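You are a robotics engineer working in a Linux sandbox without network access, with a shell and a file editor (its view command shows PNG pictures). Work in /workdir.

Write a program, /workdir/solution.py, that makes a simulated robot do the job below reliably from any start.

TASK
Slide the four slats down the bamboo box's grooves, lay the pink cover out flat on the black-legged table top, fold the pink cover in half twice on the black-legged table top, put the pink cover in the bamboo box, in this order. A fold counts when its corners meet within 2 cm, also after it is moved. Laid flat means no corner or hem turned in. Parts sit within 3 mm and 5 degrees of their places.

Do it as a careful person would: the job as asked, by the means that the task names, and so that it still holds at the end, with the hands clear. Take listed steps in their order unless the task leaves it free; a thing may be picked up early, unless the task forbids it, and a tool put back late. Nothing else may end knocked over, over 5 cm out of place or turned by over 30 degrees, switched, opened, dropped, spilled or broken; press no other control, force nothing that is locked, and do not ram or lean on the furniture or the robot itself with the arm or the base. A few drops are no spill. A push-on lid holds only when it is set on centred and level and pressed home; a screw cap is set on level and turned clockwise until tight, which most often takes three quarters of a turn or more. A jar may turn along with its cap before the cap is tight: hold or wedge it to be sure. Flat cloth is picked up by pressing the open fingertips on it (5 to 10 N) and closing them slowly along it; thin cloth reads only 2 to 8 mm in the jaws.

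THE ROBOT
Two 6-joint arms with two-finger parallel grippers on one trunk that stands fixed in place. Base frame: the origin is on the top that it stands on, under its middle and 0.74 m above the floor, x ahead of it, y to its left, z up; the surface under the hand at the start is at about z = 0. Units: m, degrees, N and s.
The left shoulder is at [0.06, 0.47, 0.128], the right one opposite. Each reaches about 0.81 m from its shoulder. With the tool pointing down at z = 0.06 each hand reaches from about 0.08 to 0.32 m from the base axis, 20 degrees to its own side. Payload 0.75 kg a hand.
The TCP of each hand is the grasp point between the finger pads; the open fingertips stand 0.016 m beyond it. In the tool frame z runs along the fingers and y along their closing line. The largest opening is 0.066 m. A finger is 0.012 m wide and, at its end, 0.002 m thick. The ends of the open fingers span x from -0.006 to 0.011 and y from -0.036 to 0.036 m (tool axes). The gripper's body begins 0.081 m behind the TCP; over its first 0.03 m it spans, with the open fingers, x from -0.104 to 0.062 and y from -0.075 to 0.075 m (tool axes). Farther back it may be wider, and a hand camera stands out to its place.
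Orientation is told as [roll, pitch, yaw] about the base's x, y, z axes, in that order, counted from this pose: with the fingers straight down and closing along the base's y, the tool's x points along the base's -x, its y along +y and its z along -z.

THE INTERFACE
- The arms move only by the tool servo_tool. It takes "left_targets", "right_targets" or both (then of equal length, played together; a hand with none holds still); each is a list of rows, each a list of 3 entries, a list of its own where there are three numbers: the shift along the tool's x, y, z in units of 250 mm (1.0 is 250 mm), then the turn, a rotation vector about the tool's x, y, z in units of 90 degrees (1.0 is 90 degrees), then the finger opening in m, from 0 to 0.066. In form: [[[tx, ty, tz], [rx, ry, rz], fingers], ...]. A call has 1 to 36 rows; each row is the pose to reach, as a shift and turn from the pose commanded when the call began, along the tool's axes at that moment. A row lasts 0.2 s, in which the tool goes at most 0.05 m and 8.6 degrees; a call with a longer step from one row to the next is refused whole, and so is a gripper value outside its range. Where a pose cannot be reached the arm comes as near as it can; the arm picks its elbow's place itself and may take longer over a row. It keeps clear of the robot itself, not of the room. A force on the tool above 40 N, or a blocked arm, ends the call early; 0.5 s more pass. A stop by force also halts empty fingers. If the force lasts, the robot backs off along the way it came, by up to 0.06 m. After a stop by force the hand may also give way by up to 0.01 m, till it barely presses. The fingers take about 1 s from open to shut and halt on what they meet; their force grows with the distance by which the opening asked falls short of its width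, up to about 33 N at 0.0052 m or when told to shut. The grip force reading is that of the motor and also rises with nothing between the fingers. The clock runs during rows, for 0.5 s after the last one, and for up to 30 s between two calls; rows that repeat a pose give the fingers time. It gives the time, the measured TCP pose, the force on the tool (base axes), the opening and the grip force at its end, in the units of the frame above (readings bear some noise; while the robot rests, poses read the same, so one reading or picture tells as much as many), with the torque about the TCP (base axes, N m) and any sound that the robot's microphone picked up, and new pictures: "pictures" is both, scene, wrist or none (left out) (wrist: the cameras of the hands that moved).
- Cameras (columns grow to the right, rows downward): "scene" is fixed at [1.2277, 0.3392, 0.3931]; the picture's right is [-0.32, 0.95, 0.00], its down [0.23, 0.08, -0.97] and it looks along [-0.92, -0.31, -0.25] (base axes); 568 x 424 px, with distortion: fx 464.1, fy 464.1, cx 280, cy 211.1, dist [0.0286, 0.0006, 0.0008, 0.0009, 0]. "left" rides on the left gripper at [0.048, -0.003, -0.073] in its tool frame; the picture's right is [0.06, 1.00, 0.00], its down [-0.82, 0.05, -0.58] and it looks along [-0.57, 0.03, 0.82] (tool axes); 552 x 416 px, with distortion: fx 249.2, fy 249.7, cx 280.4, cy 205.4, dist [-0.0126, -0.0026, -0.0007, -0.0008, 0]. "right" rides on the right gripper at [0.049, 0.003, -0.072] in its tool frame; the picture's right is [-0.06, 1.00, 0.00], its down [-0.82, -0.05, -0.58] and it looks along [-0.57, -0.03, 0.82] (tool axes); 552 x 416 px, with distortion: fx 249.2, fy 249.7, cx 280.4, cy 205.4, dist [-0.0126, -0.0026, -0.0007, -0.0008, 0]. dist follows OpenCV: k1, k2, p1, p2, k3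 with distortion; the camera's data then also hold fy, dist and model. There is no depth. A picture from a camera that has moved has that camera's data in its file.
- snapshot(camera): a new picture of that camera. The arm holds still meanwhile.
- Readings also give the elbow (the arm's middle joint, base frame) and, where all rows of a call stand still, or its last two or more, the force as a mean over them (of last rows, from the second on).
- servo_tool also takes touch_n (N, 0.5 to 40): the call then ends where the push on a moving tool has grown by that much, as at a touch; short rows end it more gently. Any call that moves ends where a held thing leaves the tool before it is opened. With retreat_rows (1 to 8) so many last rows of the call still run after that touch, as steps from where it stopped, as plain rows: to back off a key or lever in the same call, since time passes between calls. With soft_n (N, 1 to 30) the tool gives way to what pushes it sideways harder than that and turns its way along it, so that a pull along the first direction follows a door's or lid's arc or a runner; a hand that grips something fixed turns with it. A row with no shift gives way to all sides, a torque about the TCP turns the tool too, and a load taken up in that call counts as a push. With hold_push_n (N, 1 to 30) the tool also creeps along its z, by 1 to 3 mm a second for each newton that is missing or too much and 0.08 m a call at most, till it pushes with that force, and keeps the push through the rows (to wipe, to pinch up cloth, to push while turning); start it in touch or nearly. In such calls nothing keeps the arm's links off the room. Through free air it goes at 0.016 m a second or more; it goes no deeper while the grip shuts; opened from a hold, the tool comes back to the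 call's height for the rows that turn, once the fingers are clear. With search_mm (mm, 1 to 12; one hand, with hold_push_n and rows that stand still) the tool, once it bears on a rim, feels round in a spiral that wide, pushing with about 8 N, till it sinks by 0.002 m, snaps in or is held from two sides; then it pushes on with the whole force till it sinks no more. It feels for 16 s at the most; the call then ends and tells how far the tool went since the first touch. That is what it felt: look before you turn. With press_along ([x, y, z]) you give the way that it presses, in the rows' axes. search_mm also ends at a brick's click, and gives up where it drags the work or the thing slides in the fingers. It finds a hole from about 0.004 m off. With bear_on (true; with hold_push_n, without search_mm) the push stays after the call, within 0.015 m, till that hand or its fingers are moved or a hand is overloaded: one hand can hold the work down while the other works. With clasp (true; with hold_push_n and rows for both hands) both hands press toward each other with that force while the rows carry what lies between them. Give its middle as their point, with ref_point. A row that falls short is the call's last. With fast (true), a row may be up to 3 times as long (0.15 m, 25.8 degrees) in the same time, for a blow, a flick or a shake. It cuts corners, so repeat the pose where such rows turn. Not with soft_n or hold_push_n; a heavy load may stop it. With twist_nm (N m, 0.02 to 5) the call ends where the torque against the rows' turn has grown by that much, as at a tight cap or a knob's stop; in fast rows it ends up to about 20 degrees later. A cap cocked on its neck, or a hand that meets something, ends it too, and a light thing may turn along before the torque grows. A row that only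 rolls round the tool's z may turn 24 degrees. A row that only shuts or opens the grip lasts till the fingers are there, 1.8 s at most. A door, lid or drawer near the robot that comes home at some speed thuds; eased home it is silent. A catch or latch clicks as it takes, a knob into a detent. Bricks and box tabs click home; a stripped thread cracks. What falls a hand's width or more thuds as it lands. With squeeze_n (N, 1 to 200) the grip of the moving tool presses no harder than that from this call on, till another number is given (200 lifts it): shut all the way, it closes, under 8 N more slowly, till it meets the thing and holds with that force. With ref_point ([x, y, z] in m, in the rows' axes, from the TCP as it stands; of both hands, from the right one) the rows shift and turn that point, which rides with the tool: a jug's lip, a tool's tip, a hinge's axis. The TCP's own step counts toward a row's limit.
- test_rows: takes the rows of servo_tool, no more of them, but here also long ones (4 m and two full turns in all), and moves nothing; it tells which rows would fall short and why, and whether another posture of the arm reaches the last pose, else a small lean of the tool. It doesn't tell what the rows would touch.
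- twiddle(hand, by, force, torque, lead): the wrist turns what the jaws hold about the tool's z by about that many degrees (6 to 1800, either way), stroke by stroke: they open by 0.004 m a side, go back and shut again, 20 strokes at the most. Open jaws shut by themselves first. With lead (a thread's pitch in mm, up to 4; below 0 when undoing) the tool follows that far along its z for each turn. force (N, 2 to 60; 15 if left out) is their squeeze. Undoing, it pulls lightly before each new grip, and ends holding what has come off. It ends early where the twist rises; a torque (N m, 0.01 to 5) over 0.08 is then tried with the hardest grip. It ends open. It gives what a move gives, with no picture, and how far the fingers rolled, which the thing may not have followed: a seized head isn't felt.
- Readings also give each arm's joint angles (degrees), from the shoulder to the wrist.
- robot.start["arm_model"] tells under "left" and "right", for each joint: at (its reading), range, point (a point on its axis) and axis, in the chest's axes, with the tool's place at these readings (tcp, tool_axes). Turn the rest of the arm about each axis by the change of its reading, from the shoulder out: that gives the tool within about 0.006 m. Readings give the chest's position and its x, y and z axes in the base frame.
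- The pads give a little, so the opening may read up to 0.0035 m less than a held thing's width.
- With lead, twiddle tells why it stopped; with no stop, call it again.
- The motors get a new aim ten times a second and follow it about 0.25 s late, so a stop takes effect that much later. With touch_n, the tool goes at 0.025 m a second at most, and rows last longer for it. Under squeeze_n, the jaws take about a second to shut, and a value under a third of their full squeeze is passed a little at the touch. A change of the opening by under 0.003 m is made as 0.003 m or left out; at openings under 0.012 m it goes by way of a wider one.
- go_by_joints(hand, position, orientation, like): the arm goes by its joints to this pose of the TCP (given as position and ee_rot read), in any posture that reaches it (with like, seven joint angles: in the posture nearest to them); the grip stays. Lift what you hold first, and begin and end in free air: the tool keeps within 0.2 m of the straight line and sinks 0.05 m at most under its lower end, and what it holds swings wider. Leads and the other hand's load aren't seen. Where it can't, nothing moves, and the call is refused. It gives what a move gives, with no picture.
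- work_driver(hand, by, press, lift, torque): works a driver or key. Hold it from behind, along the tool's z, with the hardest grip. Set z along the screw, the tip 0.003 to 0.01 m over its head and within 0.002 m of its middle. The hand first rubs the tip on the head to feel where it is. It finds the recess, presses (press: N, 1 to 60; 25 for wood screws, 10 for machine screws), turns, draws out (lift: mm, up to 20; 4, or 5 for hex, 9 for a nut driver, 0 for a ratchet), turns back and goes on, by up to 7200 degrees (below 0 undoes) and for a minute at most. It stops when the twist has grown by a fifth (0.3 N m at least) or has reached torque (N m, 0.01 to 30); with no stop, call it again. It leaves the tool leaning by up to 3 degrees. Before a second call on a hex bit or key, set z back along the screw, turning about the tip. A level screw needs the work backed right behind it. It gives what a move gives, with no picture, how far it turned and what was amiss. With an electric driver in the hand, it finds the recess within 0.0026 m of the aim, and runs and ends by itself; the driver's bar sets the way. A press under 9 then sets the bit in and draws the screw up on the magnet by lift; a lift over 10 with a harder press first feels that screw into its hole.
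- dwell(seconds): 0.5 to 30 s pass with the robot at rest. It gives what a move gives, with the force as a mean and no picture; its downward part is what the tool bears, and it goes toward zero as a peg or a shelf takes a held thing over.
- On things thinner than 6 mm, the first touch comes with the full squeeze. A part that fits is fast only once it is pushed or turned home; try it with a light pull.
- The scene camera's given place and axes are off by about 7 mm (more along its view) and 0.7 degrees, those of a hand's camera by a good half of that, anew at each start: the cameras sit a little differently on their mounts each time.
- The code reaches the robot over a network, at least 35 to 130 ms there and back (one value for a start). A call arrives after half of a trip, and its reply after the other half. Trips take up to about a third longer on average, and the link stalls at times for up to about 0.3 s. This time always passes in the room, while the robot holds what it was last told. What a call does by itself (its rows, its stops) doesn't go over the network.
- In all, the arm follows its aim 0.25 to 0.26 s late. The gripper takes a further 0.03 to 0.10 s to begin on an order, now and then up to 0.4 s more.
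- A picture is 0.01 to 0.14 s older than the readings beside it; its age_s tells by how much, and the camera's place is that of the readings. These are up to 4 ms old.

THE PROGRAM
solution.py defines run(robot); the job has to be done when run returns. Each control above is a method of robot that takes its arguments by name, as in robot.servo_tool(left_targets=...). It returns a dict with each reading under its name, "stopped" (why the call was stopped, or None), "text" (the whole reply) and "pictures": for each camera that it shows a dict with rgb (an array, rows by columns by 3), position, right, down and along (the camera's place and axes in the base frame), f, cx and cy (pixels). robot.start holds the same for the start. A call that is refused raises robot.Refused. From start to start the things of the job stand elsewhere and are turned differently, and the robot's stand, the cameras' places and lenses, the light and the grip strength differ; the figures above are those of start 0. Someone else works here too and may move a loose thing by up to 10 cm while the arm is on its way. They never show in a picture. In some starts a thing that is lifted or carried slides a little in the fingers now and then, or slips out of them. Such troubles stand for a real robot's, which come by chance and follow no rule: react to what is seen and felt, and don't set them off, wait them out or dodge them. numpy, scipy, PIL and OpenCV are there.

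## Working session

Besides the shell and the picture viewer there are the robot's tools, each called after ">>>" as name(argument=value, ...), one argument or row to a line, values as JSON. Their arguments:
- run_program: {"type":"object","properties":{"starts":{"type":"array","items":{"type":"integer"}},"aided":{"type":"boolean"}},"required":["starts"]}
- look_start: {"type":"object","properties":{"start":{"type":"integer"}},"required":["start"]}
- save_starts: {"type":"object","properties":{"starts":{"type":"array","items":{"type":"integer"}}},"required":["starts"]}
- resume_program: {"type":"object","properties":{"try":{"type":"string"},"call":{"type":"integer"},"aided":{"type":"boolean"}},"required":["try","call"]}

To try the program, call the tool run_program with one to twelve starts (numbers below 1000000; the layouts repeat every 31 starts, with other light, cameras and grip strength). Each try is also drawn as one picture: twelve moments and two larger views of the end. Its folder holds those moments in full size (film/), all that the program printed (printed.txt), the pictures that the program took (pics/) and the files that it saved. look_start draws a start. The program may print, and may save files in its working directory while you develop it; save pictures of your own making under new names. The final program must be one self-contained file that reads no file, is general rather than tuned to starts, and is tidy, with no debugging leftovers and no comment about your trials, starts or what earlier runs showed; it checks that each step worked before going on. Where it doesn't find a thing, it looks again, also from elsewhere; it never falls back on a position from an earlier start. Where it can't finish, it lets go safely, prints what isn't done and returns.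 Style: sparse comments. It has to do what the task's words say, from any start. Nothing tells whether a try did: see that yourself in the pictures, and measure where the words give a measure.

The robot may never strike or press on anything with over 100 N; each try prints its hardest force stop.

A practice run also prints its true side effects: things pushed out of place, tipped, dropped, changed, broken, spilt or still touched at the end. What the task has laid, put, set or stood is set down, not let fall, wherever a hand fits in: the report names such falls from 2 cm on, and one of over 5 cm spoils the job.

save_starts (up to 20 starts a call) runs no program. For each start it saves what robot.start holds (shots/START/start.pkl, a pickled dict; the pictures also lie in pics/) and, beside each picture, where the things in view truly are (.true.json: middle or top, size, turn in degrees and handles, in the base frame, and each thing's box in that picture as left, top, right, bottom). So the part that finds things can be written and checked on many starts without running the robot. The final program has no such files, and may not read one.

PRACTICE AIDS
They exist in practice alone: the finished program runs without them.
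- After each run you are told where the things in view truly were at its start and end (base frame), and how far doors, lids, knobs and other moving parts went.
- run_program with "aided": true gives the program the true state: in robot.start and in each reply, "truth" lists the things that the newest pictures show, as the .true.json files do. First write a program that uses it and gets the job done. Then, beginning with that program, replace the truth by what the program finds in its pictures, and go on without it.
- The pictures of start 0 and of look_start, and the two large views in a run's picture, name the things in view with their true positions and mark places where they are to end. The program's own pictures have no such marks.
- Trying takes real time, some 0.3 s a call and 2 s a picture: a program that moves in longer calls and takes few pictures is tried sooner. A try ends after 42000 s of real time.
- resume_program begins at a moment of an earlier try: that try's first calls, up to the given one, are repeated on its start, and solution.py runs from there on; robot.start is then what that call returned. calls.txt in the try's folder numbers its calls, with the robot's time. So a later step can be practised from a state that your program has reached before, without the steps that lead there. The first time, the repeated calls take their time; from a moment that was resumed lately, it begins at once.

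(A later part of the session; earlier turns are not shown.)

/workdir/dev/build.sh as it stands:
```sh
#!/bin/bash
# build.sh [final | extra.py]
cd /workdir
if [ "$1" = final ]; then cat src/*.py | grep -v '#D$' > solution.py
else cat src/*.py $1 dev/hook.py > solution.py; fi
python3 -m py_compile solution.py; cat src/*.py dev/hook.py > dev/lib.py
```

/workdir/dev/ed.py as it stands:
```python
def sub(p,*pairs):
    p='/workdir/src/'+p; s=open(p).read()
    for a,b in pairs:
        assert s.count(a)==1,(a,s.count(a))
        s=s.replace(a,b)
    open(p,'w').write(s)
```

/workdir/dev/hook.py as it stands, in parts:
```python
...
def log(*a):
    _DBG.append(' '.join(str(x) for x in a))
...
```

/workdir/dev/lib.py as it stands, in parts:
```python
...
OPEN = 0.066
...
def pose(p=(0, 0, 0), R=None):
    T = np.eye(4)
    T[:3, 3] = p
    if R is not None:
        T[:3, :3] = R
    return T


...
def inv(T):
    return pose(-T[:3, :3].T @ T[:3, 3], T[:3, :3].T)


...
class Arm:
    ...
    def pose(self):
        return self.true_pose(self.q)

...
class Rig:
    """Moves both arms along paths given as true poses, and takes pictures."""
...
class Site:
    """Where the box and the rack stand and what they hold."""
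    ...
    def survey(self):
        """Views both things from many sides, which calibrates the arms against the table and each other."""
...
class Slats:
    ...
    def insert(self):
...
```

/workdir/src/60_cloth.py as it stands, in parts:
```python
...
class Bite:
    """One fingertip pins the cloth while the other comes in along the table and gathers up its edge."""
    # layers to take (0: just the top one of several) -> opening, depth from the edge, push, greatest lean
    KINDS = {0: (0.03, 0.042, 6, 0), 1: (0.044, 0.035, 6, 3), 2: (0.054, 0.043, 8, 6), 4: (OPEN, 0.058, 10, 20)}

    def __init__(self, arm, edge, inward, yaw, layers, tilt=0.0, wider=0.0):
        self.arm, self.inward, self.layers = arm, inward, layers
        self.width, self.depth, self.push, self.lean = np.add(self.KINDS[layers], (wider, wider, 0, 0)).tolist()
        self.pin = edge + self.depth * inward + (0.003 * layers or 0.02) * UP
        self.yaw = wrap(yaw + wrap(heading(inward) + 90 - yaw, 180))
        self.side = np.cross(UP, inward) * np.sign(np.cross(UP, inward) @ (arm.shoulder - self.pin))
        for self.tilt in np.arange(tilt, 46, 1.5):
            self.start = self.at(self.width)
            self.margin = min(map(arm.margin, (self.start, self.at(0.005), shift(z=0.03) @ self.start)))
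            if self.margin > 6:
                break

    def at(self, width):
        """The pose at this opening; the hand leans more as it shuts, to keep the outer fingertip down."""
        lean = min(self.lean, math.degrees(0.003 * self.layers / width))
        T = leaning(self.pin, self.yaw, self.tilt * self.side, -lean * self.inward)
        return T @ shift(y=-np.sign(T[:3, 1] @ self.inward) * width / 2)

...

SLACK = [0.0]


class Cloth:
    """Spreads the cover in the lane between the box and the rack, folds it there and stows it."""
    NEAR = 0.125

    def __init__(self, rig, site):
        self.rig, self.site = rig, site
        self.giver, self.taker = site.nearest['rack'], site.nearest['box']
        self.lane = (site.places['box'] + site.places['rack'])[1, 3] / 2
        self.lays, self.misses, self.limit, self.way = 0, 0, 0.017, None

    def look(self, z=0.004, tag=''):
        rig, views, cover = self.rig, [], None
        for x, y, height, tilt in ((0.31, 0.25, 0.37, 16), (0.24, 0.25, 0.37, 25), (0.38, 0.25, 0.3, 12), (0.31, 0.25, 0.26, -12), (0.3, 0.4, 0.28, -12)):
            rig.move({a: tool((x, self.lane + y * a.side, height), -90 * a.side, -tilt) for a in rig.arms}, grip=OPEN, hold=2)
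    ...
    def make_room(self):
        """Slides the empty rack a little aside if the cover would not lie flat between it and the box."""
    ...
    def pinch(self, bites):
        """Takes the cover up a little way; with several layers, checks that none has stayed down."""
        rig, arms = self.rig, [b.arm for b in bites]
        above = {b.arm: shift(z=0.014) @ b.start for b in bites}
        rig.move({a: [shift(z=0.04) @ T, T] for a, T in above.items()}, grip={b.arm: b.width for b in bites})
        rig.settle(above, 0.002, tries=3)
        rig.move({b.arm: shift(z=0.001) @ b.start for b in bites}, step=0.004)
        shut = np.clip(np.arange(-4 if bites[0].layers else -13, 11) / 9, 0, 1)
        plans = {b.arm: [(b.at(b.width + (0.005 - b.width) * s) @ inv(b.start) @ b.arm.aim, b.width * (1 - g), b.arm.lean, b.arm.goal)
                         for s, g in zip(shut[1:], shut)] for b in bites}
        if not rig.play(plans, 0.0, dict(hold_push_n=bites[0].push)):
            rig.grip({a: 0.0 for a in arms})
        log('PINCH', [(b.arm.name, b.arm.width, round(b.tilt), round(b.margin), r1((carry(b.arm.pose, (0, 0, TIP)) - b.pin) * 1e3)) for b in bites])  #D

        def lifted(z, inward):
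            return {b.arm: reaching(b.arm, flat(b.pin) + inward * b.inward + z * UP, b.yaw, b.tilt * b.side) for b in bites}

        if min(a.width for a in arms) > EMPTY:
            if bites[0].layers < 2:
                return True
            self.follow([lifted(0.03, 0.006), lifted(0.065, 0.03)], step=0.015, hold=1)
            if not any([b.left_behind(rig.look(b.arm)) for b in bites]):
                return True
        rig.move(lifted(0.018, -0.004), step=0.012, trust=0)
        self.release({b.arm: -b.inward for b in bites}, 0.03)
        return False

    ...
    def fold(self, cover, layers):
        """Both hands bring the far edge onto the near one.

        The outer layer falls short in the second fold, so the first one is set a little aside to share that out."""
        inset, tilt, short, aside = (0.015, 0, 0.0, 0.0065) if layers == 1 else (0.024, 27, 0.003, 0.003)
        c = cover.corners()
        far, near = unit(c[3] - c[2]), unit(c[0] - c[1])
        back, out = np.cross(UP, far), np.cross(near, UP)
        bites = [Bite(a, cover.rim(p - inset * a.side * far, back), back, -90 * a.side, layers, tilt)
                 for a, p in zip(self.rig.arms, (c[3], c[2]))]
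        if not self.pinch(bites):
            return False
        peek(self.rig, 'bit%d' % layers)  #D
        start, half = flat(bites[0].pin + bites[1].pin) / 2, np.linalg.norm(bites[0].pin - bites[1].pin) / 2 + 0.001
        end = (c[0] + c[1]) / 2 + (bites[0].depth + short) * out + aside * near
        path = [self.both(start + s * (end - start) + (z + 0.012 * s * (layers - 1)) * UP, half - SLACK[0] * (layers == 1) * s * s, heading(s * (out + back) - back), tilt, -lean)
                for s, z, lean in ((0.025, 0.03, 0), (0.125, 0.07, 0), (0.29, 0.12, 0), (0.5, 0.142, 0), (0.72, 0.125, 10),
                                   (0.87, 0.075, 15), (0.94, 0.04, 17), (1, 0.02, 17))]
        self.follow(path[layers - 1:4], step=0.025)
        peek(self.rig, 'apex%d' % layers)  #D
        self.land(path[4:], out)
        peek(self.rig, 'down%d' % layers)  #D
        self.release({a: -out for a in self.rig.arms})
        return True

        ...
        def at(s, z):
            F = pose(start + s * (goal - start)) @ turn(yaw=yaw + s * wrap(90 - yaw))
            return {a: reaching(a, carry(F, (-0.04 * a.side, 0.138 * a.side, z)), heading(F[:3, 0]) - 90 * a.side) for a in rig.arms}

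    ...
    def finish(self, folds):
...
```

```bash
cd /workdir; cat src/40_slats.py
```

```text
# ---------------------------------------------------------------- the slats

class Slats:
    """One hand draws each slat from the rack and passes it to the other, which slides it into the box."""
    GIVE = tool((0.093, 0, 0.013), 0, 20)
    TAKE = tool((-0.021, 0, 0.012), 180, 7)
    AJAR = 0.03
    RIM = LEDGE - FLOOR

    def __init__(self, rig, site):
        self.rig, self.site = rig, site
        self.giver, self.taker = site.nearest['rack'], site.nearest['box']
        self.link = np.eye(4)
        self.drift = np.eye(4)
        self.box = self.seat = self.side = self.flip = self.taken = self.held = self.slip = self.tied = self.cover = None

    @staticmethod
    def holds(arm):
        return 0.002 < arm.width < 0.009

    def keep(self, arm):
        if arm.width < 0.002:
            raise Slipped

    def draw_out(self):
        rig, site, arm = self.rig, self.site, self.giver
        slot = min(site.slots, key=lambda k: arm.side * (site.places['rack'] @ slot_pose(k))[1, 3])
        for _ in range(4):
            rack = site.places['rack']
            rig.move({arm: vantage(rack[:3, 3], wrap(heading(rack[:3, 0]), 180), 10, 0.27)}, grip=OPEN, hold=2)
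            fit = site.sight(arm, 'rack')
            log('   share', [round(fit.share(k), 2) for k in site.slots], site.slots.index(slot))  #D
            if np.linalg.norm(gap(rack, fit.T)[:3]) > 0.02:
                continue
            if fit.share(slot) < 0.3:
                break
            slat = fit.T @ slot_pose(slot)
            grasp = slat @ turn(yaw=180 * (slat[0, 0] < 0)) @ self.GIVE
            rig.move({arm: shift(z=0.045) @ grasp}, grip=self.AJAR)
            if rig.move({arm: grasp}, step=0.015, touch_n=14):
                rig.settle({arm: grasp}, 0.0015)
                rig.grip({arm: 0.0})
                if self.holds(arm):
                    rig.move({arm: shift(z=0.075) @ grasp}, step=0.02)
                    if self.holds(arm):
                        return site.slots.remove(slot)
            rig.grip({arm: self.AJAR})
            rig.move({arm: shift(z=0.075) @ grasp})
        site.slots.remove(slot)
        raise Slipped

    def rehearse(self, side):
        """Sights the box from just above where the next slat goes, in the posture that will insert it."""
        arm, self.tied = self.taker, False
        for _ in range(3):
            seat = self.site.places['box'] @ wall_pose(side)
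            self.side, self.flip = side, turn(yaw=180 * (seat[:3, 0] @ (seat[:3, 3] - arm.shoulder) > 0))
            self.rig.move({arm: seat @ self.flip @ vantage((0.02, 0, 0), 180, 10, 0.26)}, grip=OPEN, hold=2)
            self.set_box(self.site.sight(arm, 'box').T)
            if np.linalg.norm(gap(seat, self.seat)[:3]) < 0.02:
                break

    def set_box(self, box):
        self.box, self.seat = box, box @ wall_pose(self.side) @ self.flip

    def hand_over(self, holder, hold, want, side):
        """The other hand sights the slat from this side and takes it. hold, want: the hands' poses in the slat's axes."""
        rig, arm, A = self.rig, self.rig.other(holder), adjoint(hold)
        for roll, pivot in ((30, 4), (42, 10), (20, 20)):
            rig.move({arm: holder.goal @ inv(hold) @ turn(roll=roll * side) @ vantage((0.02, 0, 0), 180, 35, 0.23)}, grip=OPEN, hold=2)
            self.keep(holder)
            view, guess = rig.look(arm), holder.pose @ inv(hold)
            doubt = spread(3, 1) + A @ spread((3, 0, 3), (100 * holder.width, pivot, 0)) @ A.T
            fit = best_fit(view, slat_shape(view, guess), guess, doubt, 0.8, 5 * pivot)
            e = gap(guess, fit.T); log('pass', round(fit.score, 2), fit.count, r1(e[:3] * 1e3), np.round(np.degrees(e[3:]), 2)); show('pass', draw(fit))  #D
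            if fit.score < 0.55:
                continue
            given, grasp = inv(holder.pose) @ fit.T, fit.T @ want
            rig.move({arm: [grasp @ shift(z=-0.06), grasp]}, grip=self.AJAR, step=0.025)
            rig.settle({arm: grasp}, 0.0012)
            rig.grip({arm: 0.0})
            if self.holds(arm):
                self.held = nudge(gap(arm.pose, holder.pose @ given @ want) * [1, 0, 1, 0, 1, 0]) @ inv(want)
                rig.grip({holder: min(OPEN, holder.width + 0.025)})
                return rig.move({holder: holder.goal @ shift(z=-0.06)})
            rig.grip({arm: self.AJAR})
            rig.move({arm: grasp @ shift(z=-0.06)})
        rig.move({arm: arm.rest})
        rig.move({holder: shift(-0.1, 0, 0.03 - holder.goal[2, 3]) @ holder.goal}, step=0.01, touch_n=8)
        raise Slipped

    def pass_over(self):
        giver, plumb = self.giver, tool(self.GIVE[:3, 3])
        midway, spot = (shift(0.3, y * giver.side, 0.16) @ turn(yaw=yaw * giver.side) for y, yaw in ((0.14, 45), (-0.07, 90)))
        way, angle = giver.between(shift(z=0.16) @ on_table(giver.goal @ inv(self.GIVE)) @ plumb, midway @ plumb)
        path = [way(s) @ inv(plumb) for s in np.linspace(0, 1, 2 + int(angle / 30))[1:]]
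        self.rig.move({giver: [T @ self.GIVE for T in path + [spot]]})
        self.keep(giver)
        self.hand_over(giver, self.GIVE, self.TAKE, giver.side)

    def inspect(self, spot):
        """Looks closely from several sides for a fallen slat near this spot; gives its pose or None."""
        rig, site, views = self.rig, self.site, []
        arm = min(rig.arms, key=lambda a: np.linalg.norm(a.shoulder - spot))
        rig.move({a: a.rest for a in rig.arms}, grip=OPEN)
        for yaw, pitch, roll in ((-90, -15, 0), (0, -5, -10), (-20, 25, -15), (70, 0, 0), (0, 20, 25), (-50, -25, 0)):
            T = vantage(flat(spot) + 0.03 * UP, yaw * arm.side, pitch, 0.3, roll * arm.side)
            if arm.margin(T) > 5 and len(views) < 4:
                rig.move({arm: T}, hold=2)
                views.append(rig.look(arm))
        rig.move({arm: arm.rest})
        if len(views) > 1:
            stray, self.cover = Stray(views, site), Cover(views, 0.012)
            stray_seen(stray, rig, site)  #D
            if np.sort(stray.support)[-2] > 0.45 and stray.support.mean() > 0.3:
                return stray.T

    def find_stray(self, spot):
        """Looks for a slat where it fell, then all over the table."""
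        rig, views = self.rig, []
        slat = self.inspect(spot)
        for x, y, yaw, pitch in ((0.33, 0.3, 0, 10), (0.3, 0.05, -90, -15), (0.48, 0.25, 0, 0), (0.3, 0.48, 0, 10), (0.22, 0.25, 60, 10)):
            if slat is None:
                rig.move({a: vantage((x, y * a.side, 0), yaw * a.side, pitch, 0.38) for a in rig.arms}, hold=2)
                views += [rig.look(a) for a in rig.arms]
                stray = Stray(views, self.site)
                log('STRAY', len(views), stray.support.round(2), r1(stray.T[:3, 3] * 1e3))  #D
                if stray.support.max() > 0.5:
                    spot = stray.T[:3, 3]
                    slat = self.inspect(spot)
        if slat is None:
            raise Failed('a slat has fallen and was not found again')
        closer = self.inspect(slat[:3, 3]) if np.linalg.norm(flat(slat[:3, 3] - spot)) > 0.07 else None
        return slat if closer is None else closer

    def clash(self, T, opening):
        """How many points of the open hand would lie in the table, the box or the rack."""
        fingers = [(x, y * (opening / 2 + 0.002 + k * d), TIP - d) for x in (-0.007, 0.007) for y in (-1, 1)
                   for d in np.arange(0, 0.09, 0.006) for k in (0, 0.18, 0.35)]
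        body = [(x, y, -0.081) for x in np.linspace(-0.104, 0.062, 16) for y in np.linspace(-0.075, 0.075, 15)]
        points = carry(T, fingers + body)
        count = (points[:, 2] < -0.006).sum()
        for name in self.site.PERIOD:
            blocks, P = np.array(self.site.shape(name).blocks), carry(inv(self.site.places[name]), points)[:, None]
            count += ((P > blocks[:, 0] - [0.003, 0.003, 0]) & (P < blocks[:, 1] + [0.003, 0.003, -0.006])).all(2).sum()
        return count

    def pick_up(self, slat, rank):
        """Takes a fallen slat by its faces if it stands on edge, else across its width; tells by which hand and how."""
        rig, options = self.rig, []
        for arm, roll, yaw, x in itertools.product(rig.arms, (0, 90, 180, 270), (0, 180), (0.03, 0.05, 0.08)):
            F, wide = slat @ turn(roll, 0, yaw), roll % 180 > 0
            dip = min(0.009, carry(F, (x, 0, 0))[2] + 0.001)
            hold = tool((x, 0, TIP - dip), 0, 15) if wide else self.GIVE if arm is self.giver else self.TAKE
            T, opening = F @ hold, OPEN if wide else self.AJAR
            if (wide or x == 0.05) and T[2, 2] < -0.5 and min(arm.margin(T), arm.margin(T @ shift(z=-0.05)), arm.margin(shift(z=0.1) @ T)) > 3:
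                cost = self.clash(T, opening) + 20 * T[2, 2] + 50 * abs(x - 0.05) + np.linalg.norm(T[:3, 3] - arm.shoulder)
                if slat[2, 3] < 0.012:
                    cost += 12 * self.cover.read(self.cover.mask, carry(T, [(0, y, TIP) for y in (-0.04, -0.03, 0.03, 0.04)])).mean()
                options.append((cost, arm, T, hold, opening))
        if not options:
            raise Failed('a fallen slat lies out of reach')
        options.sort(key=lambda o: o[0])
        log('GRIPS', [(round(o[0], 1), o[1].name[0], o[4], round(o[3][0, 3], 2)) for o in options[:5]])  #D
        _, arm, T, hold, opening = options[rank % len(options)]
        rig.move({rig.other(arm): rig.other(arm).rest, arm: [shift(z=0.08) @ T @ shift(z=-0.05), T @ shift(z=-0.03)]}, grip=opening)
        rig.settle({arm: T @ shift(z=-0.03)}, 0.0015, tries=3)
        rig.move({arm: T}, step=0.006, trust=0, touch_n=14, hold=1)
        rig.grip({arm: 0.0})
        log('PICK', arm.name, arm.width)  #D
        if not (0.046 < arm.width < 0.056 if opening == OPEN else self.holds(arm)):
            raise Slipped
        hold = hold @ inv(T) @ arm.pose
        rig.move({arm: shift(z=0.1) @ T}, step=0.015)
        peek(rig, 'picked')  #D
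        self.keep(arm)
        return arm, hold

    def present(self, holder, hold):
        """Turns a slat that is held across its width so that the other hand can take it by its faces."""
        arm, side = self.rig.other(holder), holder.side
        want = self.TAKE if arm is self.taker else turn(yaw=180) @ self.GIVE
        self.rig.move({holder: shift(0.3, 0, 0.17) @ turn(roll=-45 * side) @ hold}, step=0.025, spin=5)
        self.hand_over(holder, turn(roll=-90 * side) @ hold, want, -side)
        self.rig.move({holder: holder.rest})
        self.rig.move({arm: shift(0.3, 0, 0.17) @ want})
        return arm

    def recover(self, side, spot, rank):
        """Gets a fallen slat back into the inserting hand; False if it has fallen into its grooves."""
        slat = self.find_stray(spot)
        self.rehearse(side)
        self.post_watcher()
        self.tie(self.site.sight(self.giver, 'box', slat))
        corners = carry(inv(self.seat) @ slat, CUBE * SLAT)
        if np.abs(corners[:, 1]).max() < 0.012 and corners[:, 2].max() < SLAT[2] / 2 + 0.03:
            return False
        arm, hold = self.pick_up(slat, rank)
        self.held = inv(hold)
        if not self.holds(arm):
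            arm = self.present(arm, hold)
        if arm is self.giver:
            self.pass_over()
        return True

    def check_grip(self):
        """Measures the slat's sideways place in the jaws with that hand's own camera."""
        view = self.rig.look(self.taker)
        T = view.hand @ self.held
        fit = Fit(view, slat_shape(view, T), T, spread((0.01, 1.5, 0.01), (0.01, 0.01, 0.7)))
        e = gap(view.hand @ self.held, fit.T); log('own', round(fit.score, 2), fit.count, r1(e[:3] * 1e3), np.round(np.degrees(e[3:]), 2))  #D
        if fit.score > 0.5:
            self.held = inv(view.hand) @ fit.T
        self.taken, self.slip = self.held, np.zeros(2)

    def post_watcher(self):
        middle, wall = self.box[:3, 3], self.seat[:3, 3]
        for share in (0.45, 0.3, 0.15, 0):
            eye = middle + [share * (middle - wall)[0], 0.34 * self.giver.side, 0]
            yaw = heading(0.3 * middle + 0.7 * wall - eye)
            T = shift(eye[0], eye[1]) @ turn(yaw=yaw) @ tool((0.085, 0, 0.17), 0, -52)
            if self.giver.margin(T) > 12:
                break
        self.rig.move({self.giver: T}, grip=OPEN, hold=3)

    def outline(self, box, T, slips, pad=np.eye(4)):
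        """Fits the slat, which has risen and pivoted about pad from pose T by one of these slips."""
        poses = np.array([T @ shift(z=rise) @ pad @ turn(pitch=pivot) @ inv(pad) for rise, pivot in slips])
        shape = slat_shape(box.view, poses[len(poses) // 2], box.T)
        offsets = [shift(x, y) for x in (-0.0015, 0, 0.0015) for y in (-0.0015, 0, 0.0015)]
        merit = np.array([edge_strength(box.view, shape, poses @ offset) for offset in offsets])
        j, k = np.unravel_index(merit.argmax(), merit.shape)
        T = poses[k] @ offsets[j]
        return Fit(box.view, slat_shape(box.view, T, box.T), T, spread((1.2, 1, 0.8), (0.5, 0.3, 0.2)), (2, 2)), np.array(slips[k])

    def ends(self, slat):
        """Heights of a slat's lower corners above the narrow part of the grooves."""
        return carry(inv(self.box) @ slat, np.array([(1, 0, -1), (-1, 0, -1)]) * SLAT / 2)[:, 2] - LEDGE

    def tie(self, box):
        """Relates the watching hand's sighting of the box to that of the inserting hand."""
        link = gap(box.T, self.box)
        log('   link', r1(link[:3] * 1e3), r1(np.degrees(link[3:])))  #D
        if not self.tied and np.linalg.norm(link[:3]) < 0.006 and abs(link[5]) < 0.03:
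            self.link = nudge(link)
        if self.tied and np.linalg.norm(gap(self.box, box.T @ self.link)[:3]) < 0.015:
            self.drift = on_table(box.T @ self.link) @ inv(on_table(self.box)) @ self.drift
        self.tied = True
        self.set_box(box.T @ self.link)

    def watch(self):
        """Follows the box and the slat's slip in the jaws with the free hand's camera."""
        self.keep(self.taker)
        box = self.site.sight(self.giver, 'box', self.taker.pose @ self.held)
        self.tie(box)
        hand = box.T @ inv(self.box) @ self.taker.pose
        fits = []
        for reach in (10, 35):
            slips = [self.slip + (rise, pivot) for rise in np.arange(-0.014, 0.0141, 0.001) for pivot in np.arange(-reach, reach + 0.1, 0.5)]
            fits.append(self.outline(box, hand @ self.taken, slips, pose((inv(self.taken) @ shift(z=0.006))[:3, 3])))
            if fits[0][0].score > 0.6 and abs(fits[0][1][1] - self.slip[1]) < 9:
                break
        fit, slip = max(fits, key=lambda f: f[0].score)
        if fit.score > 0.45:
            self.slip, self.held = slip, self.taken @ nudge(gap(hand @ self.taken, fit.T) * [1, 0, 1, 0, 1, 0])
        e = gap(self.seat, self.taker.pose @ self.held); log('   ends', r1(self.ends(self.taker.pose @ self.held) * 1e3), 'est', r1(e[:3] * 1e3 + [0, 0, 35]), r1(np.degrees(e[3:])), 'fit', round(fit.score, 2), r1(slip * [1e3, 1]), 'true', [(t['centre'], t['yaw'], t['tilt']) for t in truth('side slat') if t['centre'][1] < -0.2 and np.linalg.norm(np.subtract(t['centre'][:2], self.seat[:2, 3])) < 0.05], [t['centre'][:2] for t in truth('bamboo box')]); show('watch', draw(fit))  #D
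        return self.ends(self.taker.pose @ self.held)

    def at(self, height, along=0.0, tilt=0.0):
        return self.seat @ nudge([along, 0, height, 0, tilt, 0]) @ inv(self.held)

    def jiggle(self, depth, tilt, along, still, size, count=19):
        """Lowers the slat lightly, sweeping it sideways about one end (still = 1 or -1) or as a whole (0)."""
        arm, path = self.taker, []
        start = gap(self.seat, arm.pose @ self.held) * [0, 0, 1, 0, 1, 0]
        goal = np.array([0, 0, self.RIM - depth, 0, tilt, 0])
        for k in range(1, count + 1):
            swing = 0.5 * size * math.sin(2 * math.pi * k / 8) * min(1, (count - k) / 3)
            shake = np.array([along, swing, 0, 0, 0, -still * swing / (SLAT[0] / 2)])
            path.append(self.seat @ nudge(start + (goal - start) * min(1, k / (0.75 * count)) + shake) @ inv(self.held))
        self.rig.move({arm: path}, trust=0.5)
        if arm.force[2] > 3.5:
            arm.aim = shift(z=-0.5 * (arm.pose - arm.goal)[2, 3] - max(0, arm.force[2] - 6) / 1500) @ arm.aim

    def thread(self, sweep):
        """Feels first one end of the slat into its groove, then the other."""
        above = self.at(self.RIM + 0.011, -0.001, 0.045)
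        self.rig.move({self.taker: above}, hold=1)
        self.rig.settle({self.taker: above}, 0.001, 0.12)
        pivot, tries = self.slip[1], [0, 0, 0]
        while True:
            ends = self.watch()
            if ends.max() < -0.014:
                return True
            stage = 2 if ends.max() < -0.006 else int(ends.min() < -0.0025)
            tries[stage] += 1
            size = sweep + 0.0005 * tries[stage]
            if abs(self.slip[1] - pivot) > 11 or tries[stage] > 4:
                return False
            if stage == 0:
                self.jiggle(-0.5 * max(ends[0], 0) * (ends[0] < 0.005), 0.045, -0.0006 - 0.0005 * tries[0], -1, size)
            elif stage == 1:
                toward = np.clip((ends[1] - ends[0]) / 0.004, -1, 1) * (ends.max() > -0.0015)
                butts = tries[1] > 1 and toward * gap(self.seat, self.taker.pose @ self.held)[0] < -0.0015
                self.jiggle(0.005 - min(ends.max(), 0), 0, (0.0016 + 0.0006 * tries[1]) * toward, toward * (not butts), size * (1 + 0.5 * butts))
            else:
                self.jiggle(0.023, 0, 0, 0, 0.001, 8)

    def level(self):
        """Stands the slat on the posts, beside the grooves, to turn it back straight in the jaws."""
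        rig, arm = self.rig, self.taker
        beside = self.seat @ shift(np.clip(0.0012 * self.slip[1], -0.014, 0.014), 0.007, POST_TOP - FLOOR)
        rig.move({arm: shift(z=0.008) @ beside @ inv(self.held)}, hold=1)
        self.held, self.slip = self.taken @ shift(z=self.slip[0]), self.slip * [1, 0]
        rig.move({arm: shift(z=-0.001) @ beside @ inv(self.held)}, step=0.003, spin=1.5, trust=0, hold=1)
        rig.move({arm: self.at(self.RIM + 0.02)}, hold=1)

    def undo_drift(self):
        """Slides the box, by the slat in its grooves, back to where it stood before the threading nudged it."""
        arm, back = self.taker, inv(self.drift)
        off = gap(self.box, back @ self.box)
        log('   drift', r1(off[:2] * 1e3), r1(np.degrees(off[5])))  #D
        if np.linalg.norm(off[:2]) > 0.008 or abs(off[5]) > 0.07:
            self.rig.move({arm: shift(z=0.003) @ back @ arm.pose}, step=0.003, spin=1, trust=0, hold=1)
            self.site.places['box'] = on_table(back @ self.site.places['box'])
            self.drift = np.eye(4)

    def insert(self):
        rig, arm = self.rig, self.taker
        rig.move({arm: [self.at(0.12), self.at(self.RIM + 0.02)]})
        self.keep(arm)
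        self.post_watcher()
        self.check_grip()
        for attempt in range(8):
            self.watch()
            if self.thread(0.0025 + 0.0025 * min(attempt, 4)):
                rig.move({arm: self.at(-0.005)}, step=0.002, trust=0, touch_n=8)
                if self.watch().max() < 0.012 - self.RIM:
                    self.undo_drift()
                    rig.grip({arm: self.AJAR})
                    return rig.move({arm: shift(z=0.08) @ arm.goal})
            rig.move({arm: shift(z=0.015 - self.ends(arm.pose @ self.held).min()) @ arm.goal}, step=0.01, hold=1)
            self.level()
        raise Failed('a slat would not go down its grooves')

    def press_home(self):
        """Checks that the slat stands on the box's floor, and presses its higher end down if not."""
        rig, arm = self.rig, self.taker
        for _ in range(3):
            box = self.site.sight(self.giver, 'box', self.seat)
            self.tie(box)
            slips = [(rise, pivot) for rise in np.arange(-0.002, 0.0161, 0.001) for pivot in np.arange(-3, 3.1, 0.5)]
            fit, _ = self.outline(box, box.T @ inv(self.box) @ self.seat, slips)
            ends = self.ends(self.box @ inv(box.T) @ fit.T) + self.RIM
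            log('   home', r1(ends * 1e3), round(fit.score, 2), fit.count)  #D
            if ends.mean() < 0.003 and fit.score > 0.45:
                return
            top = self.seat @ shift(-0.03, 0, SLAT[2] / 2 + TIP) @ pose(R=self.TAKE[:3, :3])
            rig.move({arm: shift(z=0.03) @ top}, grip=0.0, hold=4)
            rig.move({arm: shift(z=-0.006) @ top}, step=0.003, touch_n=10)
            rig.move({arm: shift(z=0.06) @ top})
        print('A slat may not be fully home.')

    def place(self, side):
        spot = None
        for attempt in range(8):
            try:
                if attempt == 0:
                    self.rehearse(side)
                    self.draw_out()
                    self.pass_over()
                elif not self.recover(side, spot, max(0, attempt - 3)):
                    return
                return self.insert()
            except Slipped:
                log('SLIPPED', [a.width for a in self.rig.arms])  #D
                spot = min((self.giver, self.taker), key=lambda a: a.opening).pose[:3, 3]
                self.rig.let_go()
        raise Failed('a fallen slat could not be picked up again')

    def run(self):
        box = self.site.places['box']
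        for side in sorted(range(4), key=lambda k: self.giver.side * (box @ wall_pose(k))[1, 3]):
            self.place(side)
            self.press_home()
            self.site.walls.append(side)
```

```bash
cd /workdir; cp -r src old/src_ctx10a; python3 - <<'E'
import sys; sys.path.insert(0,'dev')
from ed import sub
sub('60_cloth.py',
("SLACK = [0.0]\n\n\n",""),
("""    # layers to take (0: just the top one of several) -> opening, depth from the edge, push, greatest lean
    KINDS = {0: (0.03, 0.042, 6, 0), 1: (0.044, 0.035, 6, 3), 2: (0.054, 0.043, 8, 6), 4: (OPEN, 0.058, 10, 20)}
""","""    # layers to take (0: just the top one of several) -> opening, depth from the edge, push, greatest lean, the pin's creep
    KINDS = {0: (0.03, 0.042, 6, 0, 0), 1: (0.044, 0.035, 6, 3, 0.003), 2: (0.054, 0.043, 8, 6, 0.008), 4: (OPEN, 0.058, 10, 20, 0)}
"""),
("self.width, self.depth, self.push, self.lean = np.add(self.KINDS[layers], (wider, wider, 0, 0)).tolist()",
 "self.width, self.depth, self.push, self.lean, self.creep = np.add(self.KINDS[layers], (wider, wider, 0, 0, 0)).tolist()"),
("""        plans = {b.arm: [(b.at(b.width + (0.005 - b.width) * s) @ inv(b.start) @ b.arm.aim, b.width * (1 - g), b.arm.lean, b.arm.goal)
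                         for s, g in zip(shut[1:], shut)] for b in bites}""",
"""        plans = {b.arm: [(pose(s * b.creep * b.inward) @ b.at(b.width + (0.005 - b.width) * s) @ inv(b.start) @ b.arm.aim,
                          b.width * (1 - g), b.arm.lean, b.arm.goal) for s, g in zip(shut[1:], shut)] for b in bites}"""),
("inset, tilt, short, aside = (0.015, 0, 0.0, 0.0065) if layers == 1 else (0.024, 27, 0.003, 0.003)",
 "inset, tilt, short, aside, slack = self.FOLDS[layers]"),
("half - SLACK[0] * (layers == 1) * s * s","half - slack * s * s"),
("    NEAR = 0.125\n","""    NEAR = 0.125
    # layers -> the bites' distance from the sides, the hands' tilt, and how far short, aside and slack the edge is set down
    FOLDS = {1: (0.015, 0, -0.002, 0.0055, 0.005), 2: (0.024, 27, -0.006, 0.003, 0)}
"""),
)
E
cat > exp/loop2.py <<'E'
def run(robot):
    rig = Rig(robot); site = Site(rig); site.survey()
    cloth = Cloth(rig, site); cloth.make_room()
    k0 = int(abs(robot.start['left_position'][0]) * 1e4)
    def stow(cover): return True
    cloth.stow = stow; cloth.is_stowed = lambda: True
    for cycle in range(4):
        v = (k0 + cycle) % 2
        Bite.KINDS[1] = (0.044, 0.035, 6, 3, 0.003 * v); Bite.KINDS[2] = (0.054, 0.043, 8, 6, 0.008 * v)
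        Cloth.FOLDS[1] = (0.015, 0, -0.002 - 0.002 * v, 0.0055, 0.005); Cloth.FOLDS[2] = (0.024, 27, -0.002 - 0.005 * v, 0.003, 0)
        cloth.limit = 0.03; log('VARIANT', v)
        cloth.finish(0)
E
dev/build.sh exp/loop2.py; cat dev/ed.py; sed -n 1,60p dev/so.py
```

```text
def sub(p,*pairs):
    p='/workdir/src/'+p; s=open(p).read()
    for a,b in pairs:
        assert s.count(a)==1,(a,s.count(a))
        s=s.replace(a,b)
    open(p,'w').write(s)
import glob,re,ast,numpy as np,sys,itertools
from scipy.optimize import minimize
np.set_printoptions(precision=1,suppress=True,linewidth=200)
G={}
for p in sys.argv[1].split(','):
  for d in sorted(glob.glob(f'runs/{p}*')):
    T={}; n=0
    for l in open(d+'/dbg.txt'):
        m=re.match(r'TRUE (\S+) (\[\[.*\]\])',l)
        if not m: continue
        k=re.sub(r'flat\d+','flat',m[1]); T[k]=np.array(ast.literal_eval(m[2]),float)
        if k=='flat': c=T[k]; mm=c.mean(0); o=np.argsort([(np.degrees(np.arctan2(*(q-mm)[1::-1]))-90)%360 for q in c])[[0,3,2,1]]
        if k=='end':
            b=T['end'][o]; n+=1
            if np.ptp(b[:,0])<60: G.setdefault((p,n>1),[]).append((b[1:]-b[0])[:,:2].ravel())
res=[]
for k,v in G.items(): v=np.array(v); print(k,len(v),v.mean(0),v.std(0)); res.append((k[1],v-v.mean(0)))
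rng=np.random.default_rng(0)
for name,R in (('first',np.vstack([r for k,r in res if not k])),('all',np.vstack([r for k,r in res]))):
    S=rng.multivariate_normal(np.zeros(6),np.cov(R.T)*1.1,20000)
    def fail(m,soft=True):
        P=np.c_[np.zeros((len(S),2)),S+m].reshape(-1,4,2); D=np.array([np.linalg.norm(P[:,i]-P[:,j],axis=1) for i,j in itertools.combinations(range(4),2)])
        return (1/(1+np.exp((20-D.max(0))*2))).mean() if soft else ((D>20).mean(1)*100,(D.max(0)>20).mean()*100)
    for total in (22,17,12):
        m=lambda p:np.array([-p[0],0,p[1]-(total-p[0]),0,p[1],0])
        r=minimize(lambda p:fail(m(p)),[8,1],method='Nelder-Mead'); print(name,total,m(r.x),*fail(m(r.x),False))
```

>>> run_program(
  starts=[4,5,6,7,8,9,10,11],
  aided=true,
)

```text
start 4: the program ran to its end; ended at 1808 s after 834 calls; force stops 0; side effects: none; picture: runs/054_start4/film.png
truly, at the start (base frame, m): side slat middle [0.367, 0.349, 0.034], turned -6.0 degrees; side slat middle [0.361, 0.299, 0.034], turned -6.0 degrees; side slat middle [0.356, 0.249, 0.034], turned -6.0 degrees; side slat middle [0.351, 0.2, 0.034], turned -6.0 degrees; pink cover middle [0.355, -0.059, 0.021], its own corners [[0.281, 0.054, 0.04], [0.318, -0.106, 0.003], [0.369, -0.193, 0.003], [0.449, 0.079, 0.01]], 32% lying open; black-legged table top top [0.29, -0.05, 0.0], turned -90.0 degrees; bamboo box top [0.305, -0.4, 0.009], turned 0.0 degrees; slat insert middle [0.359, 0.274, 0.012], turned -96.0 degrees; bamboo box middle [0.305, -0.4, 0.031], turned -90.0 degrees; yellow t-shirt middle [0.594, -0.5, 0.035], its own corners (two of the hem, then the upper outer ends) [[0.513, -0.495, 0.002], [0.589, -0.477, 0.001], [0.61, -0.598, 0.001], [0.533,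 -0.427, 0.003]], the middle of its top edge [0.686, -0.552, 0.002], 17% lying open
truly, at the end (base frame, m): side slat middle [0.366, 0.361, 0.034], turned -5.0 degrees; side slat middle [0.361, 0.311, 0.034], turned -5.0 degrees; side slat middle [0.356, 0.261, 0.034], turned -5.0 degrees; side slat middle [0.352, 0.211, 0.034], turned -5.0 degrees; pink cover middle [0.218, -0.04, 0.012], its own corners [[0.134, -0.125, 0.031], [0.132, -0.133, 0.003], [0.127, -0.13, 0.007], [0.124, -0.132, 0.015]], 26% lying open; black-legged table top top [0.29, -0.05, 0.0], turned -90.0 degrees; bamboo box top [0.305, -0.4, 0.009], turned 0.0 degrees; slat insert middle [0.359, 0.286, 0.012], turned -95.0 degrees; bamboo box middle [0.305, -0.4, 0.031], turned -90.0 degrees; panel insert middle [0.23, -0.345, -0.228], turned -90.0 degrees

start 5: the program ran to its end; ended at 1117 s after 547 calls; force stops 4, the hardest at 58 N; side effects: none; picture: runs/054_start5/film.png
truly, at the start (base frame, m): side slat middle [0.361, 0.353, 0.034], turned -9.0 degrees; side slat middle [0.353, 0.304, 0.034], turned -9.0 degrees; side slat middle [0.344, 0.254, 0.034], turned -9.0 degrees; side slat middle [0.336, 0.205, 0.034], turned -9.0 degrees; pink cover middle [0.355, -0.059, 0.021], its own corners [[0.281, 0.054, 0.04], [0.318, -0.106, 0.003], [0.369, -0.193, 0.003], [0.449, 0.079, 0.01]], 32% lying open; bamboo box top [0.305, -0.4, 0.009], turned 0.0 degrees; slat insert middle [0.348, 0.279, 0.012], turned -99.0 degrees; bamboo box middle [0.305, -0.4, 0.031], turned -90.0 degrees; yellow t-shirt middle [0.594, -0.5, 0.035], its own corners (two of the hem, then the upper outer ends) [[0.513, -0.495, 0.002], [0.589, -0.477, 0.001], [0.61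, -0.598, 0.001], [0.533, -0.427, 0.003]], the middle of its top edge [0.686, -0.552, 0.002], 17% lying open
truly, at the end (base frame, m): side slat middle [0.36, 0.368, 0.034], turned -9.0 degrees; side slat middle [0.352, 0.319, 0.034], turned -9.0 degrees; side slat middle [0.344, 0.269, 0.034], turned -9.0 degrees; side slat middle [0.336, 0.22, 0.034], turned -9.0 degrees; pink cover middle [0.223, -0.044, 0.013], its own corners [[0.14, -0.134, 0.009], [0.121, -0.134, 0.01], [0.137, -0.136, 0.029], [0.135, -0.133, 0.003]], 26% lying open; black-legged table top top [0.29, -0.05, 0.0], turned -90.0 degrees; bamboo box top [0.305, -0.4, 0.009], turned 0.0 degrees; slat insert middle [0.348, 0.294, 0.012], turned -99.0 degrees; bamboo box middle [0.305, -0.4, 0.031], turned -90.0 degrees

start 6: the program ran to its end; ended at 1237 s after 591 calls; force stops 1, the hardest at 40 N; side effects: none; picture: runs/054_start6/film.png
truly, at the start (base frame, m): side slat middle [0.316, 0.343, 0.034], turned 3.0 degrees; side slat middle [0.319, 0.293, 0.034], turned 3.0 degrees; side slat middle [0.322, 0.243, 0.034], turned 3.0 degrees; side slat middle [0.324, 0.193, 0.034], turned 3.0 degrees; pink cover middle [0.355, -0.059, 0.021], its own corners [[0.281, 0.054, 0.04], [0.318, -0.106, 0.003], [0.369, -0.193, 0.003], [0.449, 0.079, 0.01]], 32% lying open; black-legged table top top [0.29, -0.05, 0.0], turned -90.0 degrees; bamboo box top [0.305, -0.4, 0.009], turned 0.0 degrees; bamboo box middle [0.305, -0.4, 0.031], turned -90.0 degrees; yellow t-shirt middle [0.594, -0.5, 0.035], its own corners (two of the hem, then the upper outer ends) [[0.513, -0.495, 0.002], [0.589, -0.477, 0.001], [0.61, -0.598, 0.001], [0.533, -0.427, 0.003]],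 the middle of its top edge [0.686, -0.552, 0.002], 17% lying open; slat insert middle [0.32, 0.268, 0.012], turned -87.0 degrees
truly, at the end (base frame, m): side slat middle [0.317, 0.356, 0.034], turned 2.0 degrees; side slat middle [0.319, 0.306, 0.034], turned 2.0 degrees; side slat middle [0.321, 0.256, 0.034], turned 2.0 degrees; side slat middle [0.324, 0.206, 0.034], turned 2.0 degrees; pink cover middle [0.217, -0.042, 0.013], its own corners [[0.13, -0.133, 0.03], [0.131, -0.13, 0.003], [0.131, -0.131, 0.009], [0.114, -0.128, 0.017]], 27% lying open; black-legged table top top [0.29, -0.05, 0.0], turned -90.0 degrees; bamboo box top [0.305, -0.4, 0.009], turned 0.0 degrees; slat insert middle [0.32, 0.281, 0.012], turned -88.0 degrees; bamboo box middle [0.305, -0.4, 0.031], turned -90.0 degrees

start 7: the program ran to its end; ended at 1310 s after 613 calls; force stops 1, the hardest at 63 N; side effects: none; picture: runs/054_start7/film.png
truly, at the start (base frame, m): side slat middle [0.324, 0.357, 0.034], turned -5.0 degrees; side slat middle [0.32, 0.308, 0.034], turned -5.0 degrees; side slat middle [0.316, 0.258, 0.034], turned -5.0 degrees; side slat middle [0.312, 0.208, 0.034], turned -5.0 degrees; pink cover middle [0.355, -0.059, 0.021], its own corners [[0.281, 0.054, 0.04], [0.318, -0.106, 0.003], [0.369, -0.193, 0.003], [0.449, 0.079, 0.01]], 32% lying open; bamboo box top [0.305, -0.4, 0.009], turned 0.0 degrees; bamboo box middle [0.305, -0.4, 0.031], turned -90.0 degrees; yellow t-shirt middle [0.594, -0.5, 0.035], its own corners (two of the hem, then the upper outer ends) [[0.513, -0.495, 0.002], [0.589, -0.477, 0.001], [0.61, -0.598, 0.001], [0.533, -0.427, 0.003]], the middle of its top edge [0.686, -0.552, 0.002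], 17% lying open; slat insert middle [0.318, 0.283, 0.012], turned -95.0 degrees
truly, at the end (base frame, m): side slat middle [0.324, 0.357, 0.034], turned -5.0 degrees; side slat middle [0.32, 0.308, 0.034], turned -5.0 degrees; side slat middle [0.316, 0.258, 0.034], turned -5.0 degrees; side slat middle [0.312, 0.208, 0.034], turned -5.0 degrees; pink cover middle [0.221, -0.04, 0.013], its own corners [[0.137, -0.133, 0.029], [0.129, -0.132, 0.003], [0.131, -0.122, 0.009], [0.127, -0.13, 0.015]], 26% lying open; black-legged table top top [0.29, -0.05, 0.0], turned -90.0 degrees; bamboo box top [0.305, -0.4, 0.009], turned 0.0 degrees; slat insert middle [0.318, 0.283, 0.012], turned -95.0 degrees; bamboo box middle [0.305, -0.4, 0.031], turned -90.0 degrees

start 8: the program ran to its end; ended at 1298 s after 615 calls; force stops 1, the hardest at 40 N; side effects: none; picture: runs/054_start8/film.png
truly, at the start (base frame, m): side slat middle [0.313, 0.353, 0.034], turned 14.0 degrees; side slat middle [0.325, 0.304, 0.034], turned 14.0 degrees; side slat middle [0.336, 0.256, 0.034], turned 14.0 degrees; side slat middle [0.348, 0.207, 0.034], turned 14.0 degrees; pink cover middle [0.355, -0.059, 0.021], its own corners [[0.281, 0.054, 0.04], [0.318, -0.106, 0.003], [0.369, -0.193, 0.003], [0.449, 0.079, 0.01]], 32% lying open; bamboo box top [0.305, -0.4, 0.009], turned 0.0 degrees; slat insert middle [0.331, 0.28, 0.012], turned -76.0 degrees; bamboo box middle [0.305, -0.4, 0.031], turned -90.0 degrees; yellow t-shirt middle [0.594, -0.5, 0.035], its own corners (two of the hem, then the upper outer ends) [[0.513, -0.495, 0.002], [0.589, -0.477, 0.001], [0.61, -0.598, 0.001], [0.533, -0.427, 0.003]], the middle of its top edge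 [0.686, -0.552, 0.002], 17% lying open
truly, at the end (base frame, m): side slat middle [0.313, 0.378, 0.034], turned 13.0 degrees; side slat middle [0.324, 0.329, 0.034], turned 13.0 degrees; side slat middle [0.336, 0.28, 0.034], turned 13.0 degrees; side slat middle [0.347, 0.231, 0.034], turned 13.0 degrees; pink cover middle [0.214, -0.037, 0.012], its own corners [[0.128, -0.13, 0.022], [0.119, -0.128, 0.014], [0.123, -0.125, 0.009], [0.126, -0.127, 0.003]], 27% lying open; black-legged table top top [0.29, -0.05, 0.0], turned -90.0 degrees; bamboo box top [0.305, -0.4, 0.009], turned 0.0 degrees; slat insert middle [0.33, 0.305, 0.012], turned -77.0 degrees; bamboo box middle [0.305, -0.4, 0.031], turned -90.0 degrees

start 9: the program ran to its end; ended at 974 s after 480 calls; force stops 1, the hardest at 40 N; side effects: none; picture: runs/054_start9/film.png
truly, at the start (base frame, m): side slat middle [0.268, 0.339, 0.034], turned 24.0 degrees; side slat middle [0.289, 0.293, 0.034], turned 24.0 degrees; side slat middle [0.309, 0.248, 0.034], turned 24.0 degrees; side slat middle [0.33, 0.202, 0.034], turned 24.0 degrees; pink cover middle [0.355, -0.059, 0.021], its own corners [[0.281, 0.054, 0.04], [0.318, -0.106, 0.003], [0.369, -0.193, 0.003], [0.449, 0.079, 0.01]], 32% lying open; bamboo box top [0.305, -0.4, 0.009], turned 0.0 degrees; bamboo box middle [0.305, -0.4, 0.031], turned -90.0 degrees; slat insert middle [0.299, 0.271, 0.012], turned -66.0 degrees; yellow t-shirt middle [0.594, -0.5, 0.035], its own corners (two of the hem, then the upper outer ends) [[0.513, -0.495, 0.002], [0.589, -0.477, 0.001], [0.61, -0.598, 0.001], [0.533, -0.427, 0.003]], the middle of its top edge [0.686, -0.552, 0.002], 17% lying open
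truly, at the end (base frame, m): side slat middle [0.267, 0.375, 0.034], turned 25.0 degrees; side slat middle [0.288, 0.33, 0.034], turned 25.0 degrees; side slat middle [0.309, 0.284, 0.034], turned 25.0 degrees; side slat middle [0.33, 0.239, 0.034], turned 25.0 degrees; pink cover middle [0.218, -0.042, 0.011], its own corners [[0.128, -0.128, 0.003], [0.125, -0.129, 0.01], [0.119, -0.131, 0.016], [0.134, -0.129, 0.03]], 27% lying open; black-legged table top top [0.29, -0.05, 0.0], turned -90.0 degrees; bamboo box top [0.305, -0.4, 0.009], turned 0.0 degrees; slat insert middle [0.298, 0.307, 0.012], turned -65.0 degrees; bamboo box middle [0.305, -0.4, 0.031], turned -90.0 degrees

start 10: the program ran to its end; ended at 1183 s after 577 calls; force stops 2, the hardest at 50 N; side effects: none; picture: runs/054_start10/film.png
truly, at the start (base frame, m): side slat middle [0.313, 0.337, 0.034], turned 11.0 degrees; side slat middle [0.322, 0.288, 0.034], turned 11.0 degrees; side slat middle [0.331, 0.239, 0.034], turned 11.0 degrees; side slat middle [0.34, 0.19, 0.034], turned 11.0 degrees; pink cover middle [0.355, -0.059, 0.021], its own corners [[0.281, 0.054, 0.04], [0.318, -0.106, 0.003], [0.369, -0.193, 0.003], [0.449, 0.079, 0.01]], 32% lying open; bamboo box top [0.305, -0.4, 0.009], turned 0.0 degrees; slat insert middle [0.327, 0.263, 0.012], turned -79.0 degrees; bamboo box middle [0.305, -0.4, 0.031], turned -90.0 degrees; yellow t-shirt middle [0.594, -0.5, 0.035], its own corners (two of the hem, then the upper outer ends) [[0.513, -0.495, 0.002], [0.589, -0.477, 0.001], [0.61, -0.598, 0.001], [0.533, -0.427, 0.003]], the middle of its top edge [0.686, -0.552, 0.002], 17% lying open
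truly, at the end (base frame, m): side slat middle [0.341, 0.368, 0.034], turned 0.0 degrees; side slat middle [0.342, 0.318, 0.034], turned 0.0 degrees; side slat middle [0.342, 0.268, 0.034], turned 0.0 degrees; side slat middle [0.343, 0.218, 0.034], turned 0.0 degrees; pink cover middle [0.217, -0.037, 0.012], its own corners [[0.121, -0.128, 0.017], [0.125, -0.123, 0.01], [0.13, -0.127, 0.003], [0.132, -0.131, 0.029]], 26% lying open; black-legged table top top [0.29, -0.05, 0.0], turned -90.0 degrees; bamboo box top [0.306, -0.4, 0.009], turned 0.0 degrees; slat insert middle [0.342, 0.293, 0.012], turned -90.0 degrees; bamboo box middle [0.306, -0.4, 0.031], turned -90.0 degrees

start 11: the program ran to its end; ended at 1147 s after 565 calls; force stops 0; side effects: none; picture: runs/054_start11/film.png
truly, at the start (base frame, m): side slat middle [0.304, 0.341, 0.034], turned -3.0 degrees; side slat middle [0.302, 0.291, 0.034], turned -3.0 degrees; side slat middle [0.299, 0.241, 0.034], turned -3.0 degrees; side slat middle [0.296, 0.191, 0.034], turned -3.0 degrees; pink cover middle [0.355, -0.059, 0.021], its own corners [[0.281, 0.054, 0.04], [0.318, -0.106, 0.003], [0.369, -0.193, 0.003], [0.449, 0.079, 0.01]], 32% lying open; bamboo box top [0.305, -0.4, 0.009], turned 0.0 degrees; bamboo box middle [0.305, -0.4, 0.031], turned -90.0 degrees; yellow t-shirt middle [0.594, -0.5, 0.035], its own corners (two of the hem, then the upper outer ends) [[0.513, -0.495, 0.002], [0.589, -0.477, 0.001], [0.61, -0.598, 0.001], [0.533, -0.427, 0.003]], the middle of its top edge [0.686, -0.552, 0.002], 17% lying open; slat insert middle [0.3, 0.266, 0.012], turned -93.0 degrees
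truly, at the end (base frame, m): side slat middle [0.305, 0.355, 0.034], turned -3.0 degrees; side slat middle [0.302, 0.305, 0.034], turned -3.0 degrees; side slat middle [0.299, 0.256, 0.034], turned -3.0 degrees; side slat middle [0.297, 0.206, 0.034], turned -3.0 degrees; pink cover middle [0.216, -0.037, 0.012], its own corners [[0.13, -0.126, 0.003], [0.128, -0.121, 0.027], [0.119, -0.126, 0.016], [0.122, -0.125, 0.01]], 27% lying open; black-legged table top top [0.29, -0.05, 0.0], turned -90.0 degrees; bamboo box top [0.305, -0.4, 0.009], turned 0.0 degrees; slat insert middle [0.301, 0.281, 0.012], turned -93.0 degrees; bamboo box middle [0.305, -0.4, 0.031], turned -90.0 degrees
```

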